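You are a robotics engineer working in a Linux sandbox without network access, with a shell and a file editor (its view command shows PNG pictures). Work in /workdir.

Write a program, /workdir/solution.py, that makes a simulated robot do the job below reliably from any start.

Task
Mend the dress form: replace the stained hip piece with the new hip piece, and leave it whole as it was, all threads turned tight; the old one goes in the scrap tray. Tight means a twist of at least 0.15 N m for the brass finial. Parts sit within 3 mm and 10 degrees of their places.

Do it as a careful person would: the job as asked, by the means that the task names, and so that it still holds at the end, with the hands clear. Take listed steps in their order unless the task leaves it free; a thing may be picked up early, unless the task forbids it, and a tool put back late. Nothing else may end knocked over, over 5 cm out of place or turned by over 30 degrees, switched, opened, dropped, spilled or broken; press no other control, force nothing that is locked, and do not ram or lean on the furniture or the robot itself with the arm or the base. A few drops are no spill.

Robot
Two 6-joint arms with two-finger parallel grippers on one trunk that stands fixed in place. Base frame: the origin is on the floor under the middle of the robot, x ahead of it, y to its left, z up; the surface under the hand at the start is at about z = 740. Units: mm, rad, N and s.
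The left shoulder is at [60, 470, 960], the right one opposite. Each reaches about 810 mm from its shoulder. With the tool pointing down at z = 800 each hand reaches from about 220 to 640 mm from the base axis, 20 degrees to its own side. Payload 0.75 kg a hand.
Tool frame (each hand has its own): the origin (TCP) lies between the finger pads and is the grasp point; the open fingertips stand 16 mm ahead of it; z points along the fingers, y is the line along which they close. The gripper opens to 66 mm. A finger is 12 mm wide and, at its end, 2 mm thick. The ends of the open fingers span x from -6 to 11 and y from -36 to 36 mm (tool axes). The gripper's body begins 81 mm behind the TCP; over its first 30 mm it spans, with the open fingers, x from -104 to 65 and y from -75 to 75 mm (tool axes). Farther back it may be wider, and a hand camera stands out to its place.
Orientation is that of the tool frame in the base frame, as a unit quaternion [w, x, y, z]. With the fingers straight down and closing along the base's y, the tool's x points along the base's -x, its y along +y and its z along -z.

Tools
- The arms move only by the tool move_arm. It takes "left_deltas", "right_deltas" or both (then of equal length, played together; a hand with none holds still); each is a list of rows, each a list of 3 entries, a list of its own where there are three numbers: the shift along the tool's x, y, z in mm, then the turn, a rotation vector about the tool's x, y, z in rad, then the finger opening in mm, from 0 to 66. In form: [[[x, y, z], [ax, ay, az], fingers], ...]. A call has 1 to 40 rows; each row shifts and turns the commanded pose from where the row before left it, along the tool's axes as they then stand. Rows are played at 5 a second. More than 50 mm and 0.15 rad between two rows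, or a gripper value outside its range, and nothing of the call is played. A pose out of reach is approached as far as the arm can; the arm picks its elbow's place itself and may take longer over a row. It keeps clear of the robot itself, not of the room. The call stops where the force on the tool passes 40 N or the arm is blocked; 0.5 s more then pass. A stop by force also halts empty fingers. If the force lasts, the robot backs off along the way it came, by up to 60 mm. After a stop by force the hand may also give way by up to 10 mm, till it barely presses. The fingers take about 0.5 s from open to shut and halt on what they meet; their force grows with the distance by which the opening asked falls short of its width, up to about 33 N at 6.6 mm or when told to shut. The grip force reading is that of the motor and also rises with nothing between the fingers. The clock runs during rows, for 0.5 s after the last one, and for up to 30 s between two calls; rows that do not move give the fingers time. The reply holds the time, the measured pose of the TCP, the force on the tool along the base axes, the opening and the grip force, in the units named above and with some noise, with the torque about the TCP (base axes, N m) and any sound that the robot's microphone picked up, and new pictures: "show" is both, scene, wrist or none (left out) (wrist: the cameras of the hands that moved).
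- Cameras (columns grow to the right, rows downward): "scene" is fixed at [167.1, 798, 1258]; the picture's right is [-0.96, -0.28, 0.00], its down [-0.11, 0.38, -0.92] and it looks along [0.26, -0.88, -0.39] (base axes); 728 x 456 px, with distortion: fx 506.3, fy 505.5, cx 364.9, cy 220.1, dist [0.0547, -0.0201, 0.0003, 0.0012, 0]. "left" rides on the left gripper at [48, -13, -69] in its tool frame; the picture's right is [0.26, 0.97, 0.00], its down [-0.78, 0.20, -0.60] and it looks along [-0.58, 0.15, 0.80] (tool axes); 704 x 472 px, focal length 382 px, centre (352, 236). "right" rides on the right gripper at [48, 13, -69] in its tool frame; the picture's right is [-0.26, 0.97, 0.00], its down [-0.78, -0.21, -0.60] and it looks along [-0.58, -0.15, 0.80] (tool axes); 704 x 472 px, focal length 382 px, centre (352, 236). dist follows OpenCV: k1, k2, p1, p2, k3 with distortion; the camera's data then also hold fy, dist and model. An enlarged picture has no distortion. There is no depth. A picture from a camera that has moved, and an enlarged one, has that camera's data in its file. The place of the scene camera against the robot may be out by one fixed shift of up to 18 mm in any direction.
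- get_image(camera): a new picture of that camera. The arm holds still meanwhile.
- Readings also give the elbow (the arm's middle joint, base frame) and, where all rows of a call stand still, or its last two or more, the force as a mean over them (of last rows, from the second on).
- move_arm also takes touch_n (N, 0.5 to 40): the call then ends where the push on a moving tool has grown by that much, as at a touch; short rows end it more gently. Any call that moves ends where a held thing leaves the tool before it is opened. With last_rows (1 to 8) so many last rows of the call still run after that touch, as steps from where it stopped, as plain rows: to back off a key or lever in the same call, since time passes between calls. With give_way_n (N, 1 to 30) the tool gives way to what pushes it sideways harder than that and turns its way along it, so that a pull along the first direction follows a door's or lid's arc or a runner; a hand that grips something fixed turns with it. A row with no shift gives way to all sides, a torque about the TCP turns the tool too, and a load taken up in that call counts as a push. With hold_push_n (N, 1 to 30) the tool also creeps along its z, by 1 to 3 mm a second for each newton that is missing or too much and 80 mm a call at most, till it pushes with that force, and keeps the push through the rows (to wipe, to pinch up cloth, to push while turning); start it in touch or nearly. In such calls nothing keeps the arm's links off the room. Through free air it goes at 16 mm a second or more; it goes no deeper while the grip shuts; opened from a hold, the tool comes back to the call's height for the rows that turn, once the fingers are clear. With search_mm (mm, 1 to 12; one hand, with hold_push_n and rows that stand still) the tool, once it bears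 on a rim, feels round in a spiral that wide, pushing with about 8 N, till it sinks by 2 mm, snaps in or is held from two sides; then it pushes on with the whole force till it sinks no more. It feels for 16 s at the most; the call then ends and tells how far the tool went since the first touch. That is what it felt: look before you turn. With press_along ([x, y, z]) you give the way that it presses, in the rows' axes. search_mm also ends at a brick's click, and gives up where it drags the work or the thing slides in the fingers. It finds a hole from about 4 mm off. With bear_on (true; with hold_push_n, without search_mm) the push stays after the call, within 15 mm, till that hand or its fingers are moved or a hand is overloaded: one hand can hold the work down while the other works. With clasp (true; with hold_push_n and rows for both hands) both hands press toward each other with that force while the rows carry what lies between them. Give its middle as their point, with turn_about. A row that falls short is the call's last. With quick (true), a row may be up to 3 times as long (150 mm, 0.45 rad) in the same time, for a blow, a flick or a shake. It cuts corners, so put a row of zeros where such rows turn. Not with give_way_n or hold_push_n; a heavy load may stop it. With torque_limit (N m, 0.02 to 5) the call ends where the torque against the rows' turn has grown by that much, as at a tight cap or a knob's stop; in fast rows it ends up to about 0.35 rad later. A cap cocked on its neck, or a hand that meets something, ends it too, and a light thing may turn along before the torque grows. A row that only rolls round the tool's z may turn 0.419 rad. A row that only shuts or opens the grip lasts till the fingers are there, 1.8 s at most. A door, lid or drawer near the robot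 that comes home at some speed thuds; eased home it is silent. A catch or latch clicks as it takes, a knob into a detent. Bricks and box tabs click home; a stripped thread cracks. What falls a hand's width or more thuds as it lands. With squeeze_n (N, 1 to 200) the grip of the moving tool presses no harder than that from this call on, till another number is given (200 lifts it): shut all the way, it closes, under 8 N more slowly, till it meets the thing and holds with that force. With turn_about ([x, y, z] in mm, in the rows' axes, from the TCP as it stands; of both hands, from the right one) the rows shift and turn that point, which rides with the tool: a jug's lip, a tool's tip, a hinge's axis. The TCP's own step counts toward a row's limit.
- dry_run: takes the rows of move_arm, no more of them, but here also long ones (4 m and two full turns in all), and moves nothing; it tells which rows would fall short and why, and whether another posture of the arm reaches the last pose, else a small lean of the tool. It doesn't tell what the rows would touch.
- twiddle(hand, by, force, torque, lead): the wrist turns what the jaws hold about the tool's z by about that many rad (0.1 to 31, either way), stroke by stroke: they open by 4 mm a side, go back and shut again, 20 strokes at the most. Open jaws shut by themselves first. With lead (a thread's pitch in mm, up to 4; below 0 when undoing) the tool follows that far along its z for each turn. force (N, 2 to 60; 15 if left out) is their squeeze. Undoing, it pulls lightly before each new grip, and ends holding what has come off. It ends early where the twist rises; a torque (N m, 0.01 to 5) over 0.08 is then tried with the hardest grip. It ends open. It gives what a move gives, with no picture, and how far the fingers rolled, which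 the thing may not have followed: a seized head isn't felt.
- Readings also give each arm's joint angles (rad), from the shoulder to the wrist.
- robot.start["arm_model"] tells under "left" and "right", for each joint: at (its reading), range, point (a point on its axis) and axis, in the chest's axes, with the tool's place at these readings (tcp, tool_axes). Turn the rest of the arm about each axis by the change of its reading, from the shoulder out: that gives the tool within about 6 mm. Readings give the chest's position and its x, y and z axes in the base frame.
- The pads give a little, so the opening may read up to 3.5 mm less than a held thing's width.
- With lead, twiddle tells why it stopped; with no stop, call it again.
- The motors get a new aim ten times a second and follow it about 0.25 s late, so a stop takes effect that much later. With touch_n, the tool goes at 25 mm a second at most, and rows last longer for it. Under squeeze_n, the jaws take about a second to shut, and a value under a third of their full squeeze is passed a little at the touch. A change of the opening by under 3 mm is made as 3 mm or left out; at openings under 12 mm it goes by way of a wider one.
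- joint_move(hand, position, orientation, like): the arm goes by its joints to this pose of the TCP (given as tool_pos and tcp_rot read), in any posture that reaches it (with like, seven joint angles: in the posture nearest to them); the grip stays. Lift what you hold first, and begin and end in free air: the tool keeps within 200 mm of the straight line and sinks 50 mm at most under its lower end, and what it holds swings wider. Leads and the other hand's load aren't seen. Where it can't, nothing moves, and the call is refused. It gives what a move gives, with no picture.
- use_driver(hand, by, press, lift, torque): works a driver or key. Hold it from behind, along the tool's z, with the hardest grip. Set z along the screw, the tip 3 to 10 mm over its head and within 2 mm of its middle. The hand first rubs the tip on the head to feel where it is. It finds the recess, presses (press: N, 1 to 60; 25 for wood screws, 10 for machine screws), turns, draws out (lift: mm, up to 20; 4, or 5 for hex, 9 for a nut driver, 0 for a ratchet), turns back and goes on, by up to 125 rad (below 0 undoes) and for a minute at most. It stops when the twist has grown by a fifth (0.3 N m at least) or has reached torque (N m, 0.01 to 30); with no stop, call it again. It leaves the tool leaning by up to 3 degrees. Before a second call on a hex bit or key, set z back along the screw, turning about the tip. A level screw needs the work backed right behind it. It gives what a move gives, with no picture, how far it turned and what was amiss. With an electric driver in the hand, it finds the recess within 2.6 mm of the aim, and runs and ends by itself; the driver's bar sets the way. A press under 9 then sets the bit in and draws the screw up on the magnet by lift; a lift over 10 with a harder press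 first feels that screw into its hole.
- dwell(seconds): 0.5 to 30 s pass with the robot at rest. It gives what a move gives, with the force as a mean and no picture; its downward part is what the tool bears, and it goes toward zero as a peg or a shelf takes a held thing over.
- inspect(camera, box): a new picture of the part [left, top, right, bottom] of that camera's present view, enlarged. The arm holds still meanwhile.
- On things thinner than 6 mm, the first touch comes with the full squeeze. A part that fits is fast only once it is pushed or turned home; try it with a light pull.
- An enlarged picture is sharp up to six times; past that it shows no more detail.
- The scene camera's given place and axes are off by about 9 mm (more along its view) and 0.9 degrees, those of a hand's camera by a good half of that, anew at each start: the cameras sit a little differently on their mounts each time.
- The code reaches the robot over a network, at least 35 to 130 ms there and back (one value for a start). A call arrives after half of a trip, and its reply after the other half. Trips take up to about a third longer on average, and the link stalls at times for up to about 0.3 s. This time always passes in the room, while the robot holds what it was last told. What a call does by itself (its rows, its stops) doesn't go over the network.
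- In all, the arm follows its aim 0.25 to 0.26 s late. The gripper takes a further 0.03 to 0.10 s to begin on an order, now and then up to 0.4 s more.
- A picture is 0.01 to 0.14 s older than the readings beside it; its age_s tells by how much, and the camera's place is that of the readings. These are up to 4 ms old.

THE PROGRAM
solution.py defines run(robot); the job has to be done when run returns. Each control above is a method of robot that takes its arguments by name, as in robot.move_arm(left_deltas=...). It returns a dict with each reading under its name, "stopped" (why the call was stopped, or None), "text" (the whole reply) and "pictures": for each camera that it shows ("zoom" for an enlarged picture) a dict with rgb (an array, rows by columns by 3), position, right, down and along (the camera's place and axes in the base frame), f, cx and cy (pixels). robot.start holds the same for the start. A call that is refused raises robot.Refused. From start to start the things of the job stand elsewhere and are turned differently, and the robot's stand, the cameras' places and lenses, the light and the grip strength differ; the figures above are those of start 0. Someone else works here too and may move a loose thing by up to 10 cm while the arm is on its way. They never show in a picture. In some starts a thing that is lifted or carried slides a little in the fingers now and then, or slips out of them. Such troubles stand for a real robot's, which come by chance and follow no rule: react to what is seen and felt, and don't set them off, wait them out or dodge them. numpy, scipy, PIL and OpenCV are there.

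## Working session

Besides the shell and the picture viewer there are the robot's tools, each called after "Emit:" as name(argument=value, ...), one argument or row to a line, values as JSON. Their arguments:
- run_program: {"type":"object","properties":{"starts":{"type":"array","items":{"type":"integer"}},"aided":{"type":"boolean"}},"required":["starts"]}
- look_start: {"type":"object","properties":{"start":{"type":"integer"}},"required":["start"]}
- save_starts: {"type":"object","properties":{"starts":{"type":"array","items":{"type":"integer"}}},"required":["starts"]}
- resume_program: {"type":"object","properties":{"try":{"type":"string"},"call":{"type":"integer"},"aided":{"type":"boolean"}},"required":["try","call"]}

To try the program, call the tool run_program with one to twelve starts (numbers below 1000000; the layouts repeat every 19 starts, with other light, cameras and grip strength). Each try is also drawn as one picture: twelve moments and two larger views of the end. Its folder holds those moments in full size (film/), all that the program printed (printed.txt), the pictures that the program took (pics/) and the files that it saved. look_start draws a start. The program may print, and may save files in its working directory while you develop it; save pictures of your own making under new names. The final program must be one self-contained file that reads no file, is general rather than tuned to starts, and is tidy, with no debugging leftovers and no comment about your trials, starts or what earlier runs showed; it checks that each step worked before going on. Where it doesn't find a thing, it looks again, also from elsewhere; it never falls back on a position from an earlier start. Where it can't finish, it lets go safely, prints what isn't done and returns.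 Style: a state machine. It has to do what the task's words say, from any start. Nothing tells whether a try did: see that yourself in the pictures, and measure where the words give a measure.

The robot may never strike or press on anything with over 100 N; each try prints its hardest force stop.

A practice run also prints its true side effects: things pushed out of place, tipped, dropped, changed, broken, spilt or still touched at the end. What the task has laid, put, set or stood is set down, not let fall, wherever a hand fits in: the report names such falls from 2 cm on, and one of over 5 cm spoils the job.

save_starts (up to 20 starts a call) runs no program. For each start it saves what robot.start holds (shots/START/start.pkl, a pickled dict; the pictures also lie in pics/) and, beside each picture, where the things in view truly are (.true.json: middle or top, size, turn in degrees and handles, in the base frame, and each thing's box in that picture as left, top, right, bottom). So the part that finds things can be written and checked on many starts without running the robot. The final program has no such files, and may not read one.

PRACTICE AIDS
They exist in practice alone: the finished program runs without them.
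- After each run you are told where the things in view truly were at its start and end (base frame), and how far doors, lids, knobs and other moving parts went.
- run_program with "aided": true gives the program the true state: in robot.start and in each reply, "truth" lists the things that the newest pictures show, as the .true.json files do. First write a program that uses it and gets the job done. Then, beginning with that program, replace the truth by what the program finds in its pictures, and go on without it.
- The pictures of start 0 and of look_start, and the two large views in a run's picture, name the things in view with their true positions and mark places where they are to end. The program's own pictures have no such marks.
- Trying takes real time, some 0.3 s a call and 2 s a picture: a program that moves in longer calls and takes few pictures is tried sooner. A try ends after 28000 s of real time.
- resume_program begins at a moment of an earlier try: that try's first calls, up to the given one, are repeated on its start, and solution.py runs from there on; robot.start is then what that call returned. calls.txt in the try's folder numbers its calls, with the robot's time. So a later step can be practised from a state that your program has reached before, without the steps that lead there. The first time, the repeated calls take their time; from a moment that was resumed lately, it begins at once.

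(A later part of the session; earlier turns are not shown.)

```bash
cd /workdir; wc -l src/*.py dev/*.py; cat solution.py
```

```text
   265 src/a_head.py
   284 src/b_shapes.py
   204 src/c_calib.py
   181 src/d_fit.py
   136 src/e_plan.py
   202 src/f_arm.py
   336 src/g_scene.py
   137 src/h_reach.py
   354 src/i_hands.py
   130 src/j_job.py
   122 dev/dbg.py
    32 dev/dv.py
     8 dev/ed.py
    32 dev/fit1.py
    32 dev/fit2.py
    36 dev/fit3.py
    50 dev/kin.py
     6 dev/lib.py
    15 dev/r.py
    85 dev/rig0.py
    75 dev/sfm.py
    89 dev/shopt.py
    31 dev/shp.py
     7 dev/sv.py
    15 dev/t_acc.py
    25 dev/t_cal.py
    32 dev/t_cal2.py
    16 dev/t_cal3.py
    15 dev/t_cal4.py
    20 dev/t_fing.py
    10 dev/t_log.py
    10 dev/t_o2.py
    14 dev/t_o3.py
    24 dev/t_ortho.py
    33 dev/t_plan.py
    25 dev/t_sag.py
    23 dev/t_scan.py
    13 dev/t_servo.py
    19 dev/t_srv.py
    21 dev/t_srv2.py
    46 dev/t_survey.py
    38 dev/x.py
  3248 total
import sys; sys.path.insert(0,'/workdir/dev')
from dbg import *
def run(robot):
    Job.PATIENCE=4
    main(robot)
```

```bash
cd /workdir; cat src/a_head.py src/b_shapes.py src/c_calib.py
```

```text
"""Mends the dress form: swaps the stained hip piece for the new one.

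The arms first calibrate themselves from their own pictures. Parts are then
found by fitting their shapes to those pictures, and a state machine takes the
form apart and builds it up again, checking every step.

Units: mm, rad, N, s; angles named azimuth, dip and roll are in degrees.
"""
import copy
import enum
import functools
import heapq
import itertools

import cv2
import numpy as np
from scipy import ndimage, sparse
from scipy.spatial import ConvexHull, KDTree
from scipy.spatial.transform import Rotation

HANDS = ("left", "right")
UP = np.array([0.0, 0.0, 1.0])
TABLE_Z = 740.0


# ---------------------------------------------------------------- geometry

def rot_axis(a, i, j):
    R = np.zeros(np.shape(a) + (3, 3))
    R[..., i, i] = R[..., j, j] = np.cos(a)
    R[..., j, i] = np.sin(a)
    R[..., i, j] = -R[..., j, i]
    R[..., 3 - i - j, 3 - i - j] = 1.0
    return R


def rot_z(a):
    return rot_axis(a, 0, 1)


def rot_y(a):
    return rot_axis(a, 2, 0)


def rot_exp(v):
    return Rotation.from_rotvec(v).as_matrix()


def rot_log(R):
    return Rotation.from_matrix(R).as_rotvec()


def unit(v):
    return v / np.maximum(np.linalg.norm(v, axis=-1, keepdims=True), 1e-9)


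def wrap(a, period=2 * np.pi):
    return (a + period / 2) % period - period / 2


def nearest_rotation(M):
    U, _, Vt = np.linalg.svd(np.asarray(M, float))
    return U @ Vt


def cross_matrices(v):
    return np.cross(np.eye(3), v[..., None, :])


def lever(p):
    """Turns a small shift and turn about the origin into the same about p."""
    return np.block([[np.eye(3), -cross_matrices(p)], [np.zeros((3, 3)), np.eye(3)]])


def aim(azimuth, dip, roll=0.0):
    """Tool axes that point to an azimuth and dip; with no roll the camera is below."""
    return rot_z(np.radians(azimuth)) @ rot_y(np.radians(90 + dip)) @ rot_z(np.radians(roll))


def level(azimuth):
    return rot_z(np.radians(azimuth))[:, 0]


def heading(v):
    return np.degrees(np.arctan2(v[1], v[0]))


def from_segment(points, a, b):
    """Distance of points from the segment between a and b."""
    t = np.clip((points - a) @ (b - a) / max((b - a) @ (b - a), 1e-9), 0, 1)
    return np.linalg.norm(points - a - t[..., None] * (b - a), axis=-1)


def cube(middle, half):
    """The middles of a cube's faces."""
    return middle + half * np.r_[np.eye(3), -np.eye(3)]


def thinned(points, cell):
    """One row for each cell of a grid in space."""
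    return points[np.unique(np.round(points[:, :3] / cell), axis=0, return_index=True)[1]]


class Pose:
    """A rigid transform: place p and axes R (as columns)."""

    def __init__(self, p=(0.0, 0.0, 0.0), R=np.eye(3)):
        self.p, self.R = np.array(p, float), np.array(R, float)

    def __matmul__(self, other):
        return Pose(self.p + self.R @ other.p, self.R @ other.R)

    def __call__(self, points):
        return np.asarray(points, float) @ self.R.T + self.p

    def inv(self):
        return Pose(-self.R.T @ self.p, self.R.T)

    def shifted(self, d):
        return Pose(self.p + d, self.R)

    def raised(self, dz):
        return self.shifted(dz * UP)

    def spun(self, angle):
        """Turned round its own z."""
        return Pose(self.p, self.R @ rot_z(angle))

    def backed(self, distance):
        return self.shifted(-distance * self.R[:, 2])

    def nudged(self, d):
        """Shifted by d[:3] and turned on the spot by d[3:], both in the outer axes."""
        return Pose(self.p + d[:3], rot_exp(d[3:]) @ self.R)

    def to(self, other):
        """The nudge that leads to the other pose."""
        return np.r_[other.p - self.p, rot_log(other.R @ self.R.T)]

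    def tilt(self):
        return np.degrees(np.arccos(np.clip(self.R[2, 2], -1, 1)))

    def yaw(self):
        return np.arctan2(self.R[1, 0] - self.R[0, 1], self.R[0, 0] + self.R[1, 1])


# -------------------------------------------------------------- kinematics

UPPER_ARM, ELBOW_OFFSET, FOREARM, HAND_LENGTH = 300.0, 59.55, 300.0, 199.75
JOINT_LOW = np.array([-3.054, -1.815, 0.3, -3.054, -1.833, -3.054])
JOINT_HIGH = np.array([3.054, 1.222, 3.107, 3.054, 2.199, 3.054])
JOINT_GIVE = np.array([0.0028, 0.0022, 0.0028, 0.008, 0.006, 0.08])  # rad for each N m

# How an arm differs from its drawing, with the spread to be expected: joint zeros,
# camera shift, camera turn, shoulder shift, shoulder lean, link lengths.
FAULT_SPREAD = np.r_[[0.035] * 6, [6.0] * 3, [0.009] * 3, [1.2] * 3, [0.002] * 2, [0.6] * 2]


def within_limits(q, margin=0.08):
    return ((q > JOINT_LOW + margin) & (q < JOINT_HIGH - margin)).all(-1)


class Chain:
    """One arm's kinematics, as its motors read it and as it truly is."""

    def __init__(self, hand, start):
        self.side = side = 1.0 if hand == "left" else -1.0
        self.shoulder = np.add(start["arm_model"][hand]["point"][1], np.round(start["chest position"]))
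        self.signs = np.array([-side, 1, 1, -side, 1, -side])
        self.mount = Pose([47.8, -12.6 * side, -69.35], nearest_rotation(np.transpose(
            [[0.2560 * side, 0.9667, 0.0], [-0.7763, 0.2056 * side, -0.5960], [-0.5762, 0.1526 * side, 0.8030]])))
        self.faults = np.zeros(len(FAULT_SPREAD))

    def links(self, q, stretch=(0.0, 0.0)):
        """Elbow, wrist, tool point and tool axes for one or many sets of joint angles."""
        q = np.moveaxis(q, -1, 0)
        upper = rot_z(q[0]) @ rot_y(q[1])
        fore = upper @ rot_y(q[2])
        elbow = self.shoulder + upper @ [ELBOW_OFFSET, 0, UPPER_ARM + stretch[0]]
        wrist = elbow + (FOREARM + stretch[1]) * fore[..., 2]
        R = fore @ rot_z(q[3]) @ rot_y(q[4]) @ rot_z(q[5])
        return elbow, wrist, wrist + HAND_LENGTH * R[..., 2], R

    def read_pose(self, q):
        return Pose(*self.links(q)[2:])

    def angles(self, p, R, bend):
        """Joint angles for rows of places and axes, with the wrist bent to one side; NaN out of reach."""
        x, y, z = (p - HAND_LENGTH * R[:, :, 2] - self.shoulder).T
        upper, kink = np.hypot(ELBOW_OFFSET, UPPER_ARM), np.arctan2(ELBOW_OFFSET, UPPER_ARM)
        c = (x * x + y * y + z * z - upper ** 2 - FOREARM ** 2) / (2 * upper * FOREARM)
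        elbow = np.arccos(np.where(np.abs(c) <= 1, c, np.nan))
        waist = np.arctan2(y, x)
        shoulder = np.arctan2(np.hypot(x, y), z) - kink - np.arctan2(FOREARM * np.sin(elbow), upper + FOREARM * c)
        M = ((rot_z(waist) @ rot_y(shoulder + elbow + kink)).transpose(0, 2, 1) @ R).transpose(1, 2, 0)
        return np.array([waist, shoulder, elbow + kink, np.arctan2(bend * M[1, 2], bend * M[0, 2]),
                         bend * np.arccos(np.clip(M[2, 2], -1, 1)), np.arctan2(bend * M[2, 1], -bend * M[2, 0])]).T

    def true_pose(self, q, faults=None):
        f = self.faults if faults is None else faults
        tool = Pose(*self.links(q + f[:6], f[17:19])[2:])
        lean = rot_exp([f[15], f[16], 0.0])
        return Pose(self.shoulder + f[12:15] + lean @ (tool.p - self.shoulder), lean @ tool.R)

    def camera_mount(self, faults=None):
        f = self.faults if faults is None else faults
        return self.mount.nudged(f[6:12])

    def camera_pose(self, q, faults=None):
        return self.true_pose(q, faults) @ self.camera_mount(faults)

    def joints_for(self, poses, bend):
        """Rows of joint readings at which the tool truly has these poses."""
        f = self.faults
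        lean = rot_exp([f[15], f[16], 0.0])
        p = self.shoulder + (np.reshape([pose.p for pose in poses], (-1, 3)) - self.shoulder - f[12:15]) @ lean
        R = lean.T @ np.reshape([pose.R for pose in poses], (-1, 3, 3))
        return self.angles(2 * p - self.links(self.angles(p, R, bend), f[17:19])[2], R, bend) - f[:6]

    def bend(self, q):
        return 1.0 if q[4] + self.faults[4] >= 0 else -1.0

    def wrist_bend(self, q):
        """How far the wrist is from straight, as read or in truth."""
        return min(abs(q[4]), abs(q[4] + self.faults[4]))

    def postures(self, poses):
        """Pairs of a pose's number and joint readings, well inside their limits, that give it."""
        found = np.concatenate([self.joints_for(poses, bend) for bend in (1, -1)])
        return [(k % len(poses), found[k]) for k in np.flatnonzero(within_limits(found))]

    def looking(self, dip, roll):
        """The tool pose at which the camera, at the origin, has a free view along x and down by dip."""
        mount = self.camera_mount()
        sight = rot_z(np.radians(roll)) @ mount.R @ unit(np.array([0.0, -0.2, 1.0]))
        sine = np.clip(np.sin(np.radians(dip)) / np.hypot(sight[0], sight[2]), -1, 1)
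        lean = np.arcsin(sine) - np.arctan2(sight[0], sight[2])
        R = aim(-heading(rot_y(np.pi / 2 + lean) @ sight), np.degrees(lean), roll)
        return Pose(-R @ mount.p, R)

    def jacobian(self, q):
        """Shift and turn of the tool for a turn of each joint."""
        elbow, wrist, tool, R = self.links(q)
        across = rot_z(q[0])[:, 1]
        bend = (rot_z(q[0]) @ rot_y(q[1] + q[2]) @ rot_z(q[3]))[:, 1]
        axes = np.array([UP, across, across, unit(wrist - elbow), bend, R[:, 2]])
        pivots = np.array([self.shoulder, self.shoulder, elbow, wrist, wrist, wrist])
        return np.c_[np.cross(axes, tool - pivots), axes].T

    def weight_torques(self, q):
        """Rough torque of the arm's own weight on each joint, in N m."""
        elbow, wrist, tool, _ = self.links(q)
        J = self.jacobian(q)
        masses = [(7.8, (self.shoulder + elbow) / 2, 2), (8.8, elbow + 0.57 * (wrist - elbow), 3),
                  (8.8, wrist + 0.43 * (tool - wrist), 6)]
        return sum(-1e-3 * weight * (J[2] + np.cross(J[3:].T, at - tool)[:, 2]) * (np.arange(6) < carried_by)
                   for weight, at, carried_by in masses)

    def sag(self, q):
        """How far each joint hangs beyond its command."""
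        return self.weight_torques(q) * JOINT_GIVE

    def stiction(self, q):
        """How far each joint trails a command that moves."""
        return np.array([0.005, 0.0017, 0.0013, 0.0026, 0.002, 0.0048]) + 0.62 * np.abs(self.sag(q))


# ------------------------------------------------------------------ shapes

def span_inside(normals, offsets, start, way):
    """The part of each segment start + t * way (t from 0 to 1) that lies behind all planes."""
    rate = way @ normals.T
    t = (offsets - start @ normals.T) / np.where(np.abs(rate) < 1e-9, 1e-9, rate)
    entering = rate <= -1e-9
    return np.where(entering, t, 0.0).max(1).clip(min=0.0), np.where(entering, 1.0, t).min(1).clip(max=1.0)


class Hull:
    """A convex solid round its corners."""

    def __init__(self, corners):
        self.corners = np.array(corners, float)
        hull = ConvexHull(self.corners)
        planes = np.unique(hull.equations.round(6), axis=0)
        self.normals, self.offsets, self.faces = planes[:, :3], -planes[:, 3], self.corners[hull.simplices]

    def skin(self):
        shares = np.array([(i, j, 30 - i - j) for i in range(31) for j in range(31 - i)]) / 30
        cell = max(10.0, np.ptp(self.corners, axis=0).max() / 20)
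        return np.r_[self.corners, thinned((shares @ self.faces).reshape(-1, 3), cell)]

    def distance(self, points):
        return (self.normals @ points.T - self.offsets[:, None]).max(0)

    def hides(self, points, eye, slack):
        enter, leave = span_inside(self.normals, self.offsets - slack, points, eye - points)
        return enter < leave

    def outline(self, eye):
        return np.zeros((0, 7))


def box(xs, ys, zs):
    return Hull(list(itertools.product(xs, ys, zs)))


class Loft:
    """An upright solid with oval sections.

    Its rows hold height, half length (x), half width (y) and the chest's swell towards -y.
    Rows of two make it round.
    """

    def __init__(self, rows, squareness=2.0, step=2.5, chest=(0.0, 1.0)):
        self.rows = np.array([(*row, row[1], 0.0) if len(row) == 2 else (*row, 0.0)[:4] for row in rows], float)
        self.squareness, self.step, self.chest = squareness, step, chest
        levels = np.concatenate([np.linspace(a[0] + 0.02, b[0] - 0.02, int(np.linalg.norm(b - a) / step) + 2)
                                 for a, b in zip(self.rows, self.rows[1:])])[:, None]
        turn = np.linspace(0, 2 * np.pi, 61)
        self.grid = self.surface(levels, turn)
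        self.normals = unit(np.cross(self.surface(levels, turn + 0.01) - self.surface(levels, turn - 0.01),
                                     self.surface(levels + 0.01, turn) - self.grid))
        self.corners = self.grid[:, ::5].reshape(-1, 3)
        self.bounds = box(*zip(self.grid.min((0, 1)), self.grid.max((0, 1))))

    def raised(self, dz):
        return Loft(self.rows + [dz, 0, 0, 0], self.squareness, self.step, self.chest)

    def skin(self):
        lid = [self.grid[-1] * [scale, scale, 1.0] for scale in np.linspace(0, 0.8, 5)]
        return thinned(np.concatenate([*self.grid[::-1], *lid]), 5.0)

    def column(self, k, z):
        return np.interp(z, self.rows[:, 0], self.rows[:, k])

    def half_width(self, x, y, z):
        if not self.rows[:, 3].any():
            return self.column(2, z)
        middle, spread = self.chest
        swell = np.exp(-((x - middle) / spread) ** 2) + np.exp(-((x + middle) / spread) ** 2)
        return self.column(2, z) + (y < 0) * self.column(3, z) * swell

    def surface(self, z, turn):
        c, s = np.cos(turn), np.sin(turn)
        scale = (np.abs(c) ** self.squareness + np.abs(s) ** self.squareness) ** (-1 / self.squareness)
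        x = self.column(1, z) * c * scale
        return np.stack(np.broadcast_arrays(x, self.half_width(x, s, z) * s * scale, z), -1)

    def distance(self, points):
        x, y, z = np.moveaxis(points, -1, 0)
        n = self.squareness
        size = (np.abs(x / self.column(1, z)) ** n + np.abs(y / self.half_width(x, y, z)) ** n + 1e-9) ** (1 / n)
        radial = (np.hypot(x, y) + 1e-3) * (1 - 1 / size)
        axial = np.maximum(self.rows[0, 0] - z, z - self.rows[-1, 0])
        return np.where((radial > 0) & (axial > 0), np.hypot(radial, axial), np.maximum(radial, axial))

    def hides(self, points, eye, slack):
        enter, leave = span_inside(self.bounds.normals, self.bounds.offsets, points, eye - points)
        hidden = enter < leave
        t = np.linspace(enter[hidden], leave[hidden], 26)[1:-1, :, None]
        hidden[hidden] = (self.distance(points[hidden] + t * (eye - points[hidden])) < -slack).any(0)
        return hidden

    def outline(self, eye):
        """Marks along the silhouette."""
        facing = ((eye - self.grid) * self.normals).sum(-1)
        both = np.concatenate([self.grid, self.normals], -1)
        found = []
        for f, v in ((facing, both), (facing.T[::2], both.transpose(1, 0, 2)[::2])):
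            i, j = np.nonzero(f[:, :-1] * f[:, 1:] < 0)
            found.append(v[i, j] + (f[i, j] / (f[i, j] - f[i, j + 1]))[:, None] * (v[i, j + 1] - v[i, j]))
        found = thinned(np.concatenate(found), self.step)
< truncated lines 373-452 >
...hape.middle)

    @property
    def corners(self):
        return self.pose(self.shape.corners)

    def distance(self, points):
        return self.shape.distance(self.pose.inv()(points))

    def hides(self, points, eye, slack=0.0):
        sight = points - eye
        along = np.clip(sight @ (self.middle - eye) / np.maximum((sight ** 2).sum(1), 1e-9), 0, 1)
        near = np.linalg.norm(eye + along[:, None] * sight - self.middle, axis=1) < self.shape.radius - slack
        if near.any():
            inverse = self.pose.inv()
            near[near] = self.shape.hides(inverse(points[near]), inverse(eye), slack)
        return near


@functools.lru_cache(maxsize=None)
def hand_shape(opening, with_camera=False):
    """The gripper in tool axes."""
    fingers = [Hull([(x, side * (opening / 2 + y), z) for z, xs, ys in (
        (15.5, (-2, 9), (0, 2)), (-48, (-27, 25), (5.5, 29)), (-75, (-21, 21), (7, 29))) for x in xs for y in ys])
        for side in (1, -1)]
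    body = [box((-21, 28), (-78, 78), (-104, -72)), box((-38, 28), (-32, 32), (-230, -104)),
            box((-116, -38), (-24, 24), (-141, -95))]
    return Shape(fingers + body + [box((28, 67), (-25, 25), (-104, -76))] * with_camera)


# ------------------------------------------------------------ the things

SLOT, SLOT_MOUTH = (6.4, 3.4), (8.4, 5.4)
POST_TOP, STUD_TOP = 206.5, 221.0


def seams(loft):
    return [loft.seam(turn) for turn in (0, 1.02, np.pi - 1.02, np.pi, np.pi + 1.02, -1.02)]


def hip_shape():
    body = Loft([(0, 40.1, 27.5), (6, 40.6, 28.05), (12, 40.9, 28.3), (20, 40.2, 28.0), (30, 38.3, 26.65),
                 (40, 34.45, 24.1), (50, 31.0, 21.9), (62, 27.5, 20.0)], 2.26, 3.0)
    return Shape([body], [body.rim(0), body.rim(62), *seams(body), oblong(*SLOT, 62, 1.5),
                          oblong(*SLOT_MOUTH, 0, 2.5)], np.pi)


def bust_shape():
    body = Loft([(0, 28.0, 20.6), (10, 29.6, 20.4, 0.45), (20, 31.6, 21.0, 2.3), (28, 33.4, 21.5, 6.6),
                 (35, 35.0, 21.7, 9.8), (42, 35.95, 21.6, 8.9), (52, 37.5, 20.7, 4.7), (62.3, 40.6, 18.2, 0.9),
                 (66.9, 39.8, 16.9), (70.4, 36.6, 15.7), (76.4, 24.35, 13.9), (81, 16.55, 13.0), (84.9, 13.8, 12.8),
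                 (88, 13.2, 13.0)], 2.26, 3.0, (13.6, 12.1))
    belt = Loft([(0.57, 28.2, 20.5), (5.0, 29.0, 21.0)], 2.26, 3.0)
    return Shape([body, belt], [belt.rim(0.57), belt.rim(5.0), body.rim(88), *seams(body), oblong(*SLOT, 88, 1.5),
                                oblong(*SLOT_MOUTH, 0, 2.5)])


def ring_shape():
    body = Loft([(0, 14.4), (1.25, 15.45), (8.2, 15.35), (10, 14.1)], step=1.6)
    return Shape([body], [body.rim(0), body.rim(10), circle(7.45, 0, 1.3), circle(7.45, 10, 1.3)], 0.0)


def finial_shape():
    body = Loft([(0, 11.05), (1.75, 10.9), (4.7, 6.3), (8, 5.8), (12.3, 12.1), (21.4, 12.3), (25, 11.7),
                 (29.5, 7.5), (32, 1.9)], step=1.3)
    return Shape([body], [*(body.rim(z) for z in (0, 1.75, 4.7, 8)), circle(3.2, 0, 1.3)], 0.0)


def stand_shape():
    base = Loft([(0, 55.6), (14.5, 55.8), (15.3, 54.6), (21.5, 20), (28.3, 6)], step=4.0)
    stem, collar = Loft([(28.3, 5.8), (43.7, 5.8)]), Loft([(43.7, 17.8), (48, 17.8)])
    post = Loft([(48, 5.85, 2.9), (POST_TOP, 5.85, 2.9)], 12, 3.0)
    stud = Loft([(POST_TOP, 2.8), (219.6, 2.8), (STUD_TOP, 2.0)], step=1.0)
    return Shape([base, stem, collar, post, stud], [base.rim(0), base.rim(14.5), collar.rim(43.7), collar.rim(48),
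                                                    oblong(5.85, 2.9, POST_TOP, 1.2), stud.rim(STUD_TOP)])


def tray_shape():
    sides = ((-85, -82), (82, 85))
    walls = [box(s, (-85, 85), (0, 35)) for s in sides] + [box((-85, 85), s, (0, 35)) for s in sides]
    return Shape([box((-85, 85), (-85, 85), (0, 4)), *walls],
                 [oblong(85, 85, 35, 6.0, 14), oblong(82, 82, 4, 6.0, 14), oblong(85, 85, 0, 6.0, 14)], np.pi / 2)


def board_shape():
    return Shape([box((-75, 75), (-80, 80), (0, 12))], [oblong(75, 80, 12, 6.0), oblong(67, 72, 12, 6.0)], np.pi)


def leaflet_shape():
    face = np.array([(-210, -96, 3), (210, -96, 3), (210, 53, 263), (-210, 53, 263)])
    return Shape([Hull(np.r_[face, face + [0, 3, -2]])], [curve(face[[k, k - 1]], 10.0) for k in range(4)])


@functools.lru_cache(maxsize=None)
def stacked(*layers):
    """One shape made of (shape, height) layers."""
    return Shape([solid.raised(z) for shape, z in layers for solid in shape.solids],
                 [shape.marks + z * np.eye(7)[2] for shape, z in layers])


# ------------------------------------------------- pictures and calibration

class View:
    """One picture of the first arm's camera, with the joint readings that belong to it."""

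    def __init__(self, picture, arms):
        self.arms = [(arm.chain, arm.q, round(arm.opening)) for arm in arms]
        self.chain, self.q, _ = self.arms[0]
        self.rgb = np.ascontiguousarray(picture["rgb"], np.uint8)
        self.f = float(picture["f"])
        self.centre = np.array([picture["cx"], picture["cy"]], float) - 0.5
        self.size = np.array(self.rgb.shape[1::-1])
        self._tones = {}
        self.update()

    def update(self):
        self.camera = self.chain.camera_pose(self.q)
        self.hands = [Body("hand", hand_shape(opening, chain is not self.chain), chain.true_pose(q))
                      for chain, q, opening in self.arms]

    def nudged(self, nudge):
        view = copy.copy(self)
        view.camera = self.camera.nudged(nudge)
        return view

    def tones(self, blur):
        """Log brightness and two colour differences, blurred by so many pixels."""
        level = int(np.log2(max(blur, 1.0)) * 2)
        if level not in self._tones:
            r, g, b = np.log(self.rgb.astype(np.float32) + 16).transpose(2, 0, 1)
            tones = np.dstack([0.3 * r + 0.5 * g + 0.2 * b, 1.5 * (r - g), 0.75 * (r + g) - 1.5 * b])
            self._tones[level] = cv2.GaussianBlur(tones, (0, 0), 0.5 * 2 ** (level / 2))
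        return self._tones[level]

    def sample(self, uv, blur):
        flat = uv.reshape(-1, uv.shape[-2], 2).astype(np.float32)
        values = cv2.remap(self.tones(blur), flat, None, cv2.INTER_LINEAR, borderMode=cv2.BORDER_REPLICATE)
        return values.reshape(*uv.shape[:-1], 3)

    def project(self, points):
        x = (np.asarray(points, float) - self.camera.p) @ self.camera.R
        return self.f * x[..., :2] / np.maximum(x[..., 2:], 1.0) + self.centre

    def depth(self, points):
        return (np.asarray(points, float) - self.camera.p) @ self.camera.R[:, 2]

    def rays(self, uv):
        x = (np.asarray(uv, float) - self.centre) / self.f
        return unit(np.concatenate([x, np.ones_like(x[..., :1])], -1) @ self.camera.R.T)

    def on_level(self, uv, z):
        """Where the rays of these pixels meet the level z."""
        d = self.rays(uv)
        return self.camera.p + d * (z - self.camera.p[2]) / np.minimum(d[..., 2:], -1e-3)

    def shows(self, uv, margin=0):
        return ((uv >= margin) & (uv <= self.size - 1 - margin)).all(-1)


class Calibration:
    """Bundle adjustment that finds the faults of both arms from the still surroundings."""

    PIXEL_NOISE = 0.35
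    POSE_NOISE = np.array([0.15] * 3 + [0.0003] * 3)

    def __init__(self, chains):
        self.chains, self.views, self.features = list(chains), [], []
        self.sift = cv2.SIFT_create(1800, contrastThreshold=0.015, enable_precise_upscale=True)
        self.candidates = {}
        self.points = np.zeros((0, 3))
        self.covariance = None

    def add(self, view):
        grey = cv2.cvtColor(view.rgb, cv2.COLOR_RGB2GRAY)
        keys, descriptors = self.sift.detectAndCompute(grey, None)
        if len(keys) < 30:
            return
        descriptors = np.sqrt(descriptors / np.maximum(descriptors.sum(1, keepdims=True), 1e-6))
        pixels = np.array([k.pt for k in keys])
        for i, (earlier_pixels, earlier) in enumerate(self.features):
            alike = earlier @ descriptors.T
            best = alike.argmax(1)
            gaps = np.sqrt(np.maximum(2 - 2 * np.partition(alike, -2, axis=1)[:, -2:], 1e-9))
            ratio = gaps[:, 1] / gaps[:, 0]
            moved = np.linalg.norm(pixels[best] - earlier_pixels, axis=1) > 3
            own = np.flatnonzero((ratio < 0.85) & moved & (alike.argmax(0)[best] == np.arange(len(best))))
            self.candidates[i, len(self.views)] = own, best[own], ratio[own]
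        self.views.append(view)
        self.features.append((pixels, descriptors))

    def solve(self):
        """Returns the number of picture points that each arm's faults rest on."""
        if self.covariance is None:
            self._adjust(*self._tracks(rough=True), widest=30.0, steps=22)
        return self._adjust(*self._tracks(rough=False), widest=2.0, steps=9)

    def doubt(self, chain, q):
        """Standard deviation of the tool's place at q, in mm."""
        n, k = len(FAULT_SPREAD), self.chains.index(chain)
        slope = self._slopes(chain.true_pose, chain, q)[:3]
        return np.sqrt(np.trace(slope @ self.covariance[k * n:k * n + n, k * n:k * n + n] @ slope.T))

    @staticmethod
    def _slopes(pose_of, chain, q):
        here = pose_of(q)
        return np.transpose([here.to(pose_of(q, chain.faults + step)) * 1e3
                             for step in np.diag(FAULT_SPREAD) * 1e-3])

    def _pair(self, i, j, rough):
        """The matches of two views that agree with their geometry."""
        a, b, ratio = self.candidates[i, j]
        first, second = self.views[i], self.views[j]
        uv_a, uv_b = self.features[i][0][a], self.features[j][0][b]
        ray_a, ray_b = first.rays(uv_a), second.rays(uv_b)
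        base = unit(second.camera.p - first.camera.p)
        miss = np.abs((unit(np.cross(base, ray_a)) * ray_b).sum(1))
        if not rough:
            keep = (miss < 2.0 / first.f) & (ray_a @ base > ray_b @ base - 0.01)
            return (a[keep], b[keep]) if keep.sum() >= 8 else ((), ())
        keep = (miss < 0.2) & (ratio < 0.75)
        if keep.sum() < 15:
            return (), ()
        lens = np.array([[first.f, 0, first.centre[0]], [0, first.f, first.centre[1]], [0, 0, 1]])
        _, fits = cv2.findEssentialMat(uv_a[keep], uv_b[keep], lens, cv2.USAC_ACCURATE, 0.999, 1.0)
        if fits is None or np.count_nonzero(fits) < 15:
            return (), ()
        return a[keep][fits.ravel() > 0], b[keep][fits.ravel() > 0]

    def _tracks(self, rough):
        """Sightings of points seen more than once: view number, point number, pixel."""
        counts = [len(uv) for uv, _ in self.features]
        first = np.r_[0, np.cumsum(counts)]
        links = np.array([(first[i] + a, first[j] + b) for i, j in self.candidates
                          for a, b in zip(*self._pair(i, j, rough))], int).reshape(-1, 2)
        graph = sparse.coo_matrix((np.ones(len(links)), links.T), shape=(first[-1],) * 2)
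        label = sparse.csgraph.connected_components(graph, directed=False)[1]
        view = np.repeat(np.arange(len(counts)), counts)
        length = np.bincount(label)
        distinct = np.bincount(np.unique(label * len(counts) + view) // len(counts))
        keep = ((length > 1) & (length == distinct))[label]
        pixels = np.concatenate([uv for uv, _ in self.features])
        return view[keep], np.unique(label[keep], return_inverse=True)[1], pixels[keep]

    def _triangulate(self, view, point, uv):
        rays = np.zeros((len(uv), 3))
        for i, v in enumerate(self.views):
            rays[view == i] = v.rays(uv[view == i])
        eyes = np.array([v.camera.p for v in self.views])[view]
        across = 1.0005 * np.eye(3) - rays[:, :, None] * rays[:, None, :]
        A, b = np.zeros((point.max() + 1, 3, 3)), np.zeros((point.max() + 1, 3, 1))
        np.add.at(A, point, across)
        np.add.at(b, point, across @ (eyes + 600 * rays)[..., None])
        return np.linalg.solve(A, b)[..., 0]

    def _adjust(self, view, point, uv, widest, steps):
        if len(view) < 50:
            return [0] * len(self.chains)
        views, n = self.views, len(FAULT_SPREAD)
        shared = n * len(self.chains)
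        X = self._triangulate(view, point, uv)
        state = np.r_[np.concatenate([c.faults / FAULT_SPREAD for c in self.chains]), np.zeros(6 * len(views))]
        f, centre = views[0].f, views[0].centre

        def spread_out(blocks, index, count):
            width = blocks.shape[2]
            return sparse.bsr_matrix((blocks, index, np.arange(len(index) + 1)),
                                     shape=(2 * len(index), width * count)).tocsr()

        for step in range(steps):
            lever = np.c_[np.zeros((6 * len(views), shared)), np.diag(np.tile(self.POSE_NOISE, len(views)))]
            for i, v in enumerate(views):
                k = n * self.chains.index(v.chain)
                lever[6 * i:6 * i + 6, k:k + n] = self._slopes(v.chain.camera_pose, v.chain, v.q)
            cameras = [v.camera.nudged(d * self.POSE_NOISE) for v, d in zip(views, state[shared:].reshape(-1, 6))]
            R = np.array([c.R for c in cameras])[view]
            sight = X[point] - np.array([c.p for c in cameras])[view]
            x = np.einsum("nji,nj->ni", R, sight)
            z = np.maximum(x[:, 2:], 40.0)
            error = f * x[:, :2] / z + centre - uv
            miss = np.linalg.norm(error, axis=1)
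            weight = (x[:, 2] > 40) / np.hypot(1, miss / max(0.6, widest * 0.75 ** step)) / self.PIXEL_NOISE
            lens = np.concatenate([np.tile(np.eye(2), (len(x), 1, 1)), -(x[:, :2] / z)[..., None]], 2)
            by_point = (f * weight[:, None] / z)[..., None] * lens @ R.transpose(0, 2, 1)
            by_camera = np.concatenate([-by_point, by_point @ cross_matrices(sight)], 2)
            Jc, Jx = spread_out(by_camera, view, len(views)), spread_out(by_point, point, len(X))
            Hx = np.tile(1e-5 * np.eye(3), (len(X), 1, 1))
            np.add.at(Hx, point, by_point.transpose(0, 2, 1) @ by_point)
            Hx_inv = sparse.bsr_matrix((np.linalg.inv(Hx), np.arange(len(X)), np.arange(len(X) + 1))).tocsr()
            e, W = (error * weight[:, None]).ravel(), Jc.T @ Jx
            H = lever.T @ (Jc.T @ Jc - W @ Hx_inv @ W.T).toarray() @ lever + np.eye(len(state))
            change = -np.linalg.solve(H, lever.T @ (Jc.T @ e - W @ (Hx_inv @ (Jx.T @ e))) + state)
            X -= (Hx_inv @ (Jx.T @ e + W.T @ (lever @ change))).reshape(-1, 3)
            state += change
            for k, chain in enumerate(self.chains):
                chain.faults = state[k * n:k * n + n] * FAULT_SPREAD
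            for v in views:
                v.update()
        good = miss < 1.0
        self.covariance = np.linalg.inv(H)[:shared, :shared]
        self.points = X[np.bincount(point[good], minlength=len(X)) >= 3]
        owner = np.array([self.chains.index(v.chain) for v in views])[view]
        return [int(np.count_nonzero(good & (owner == k))) for k in range(len(self.chains))]
```

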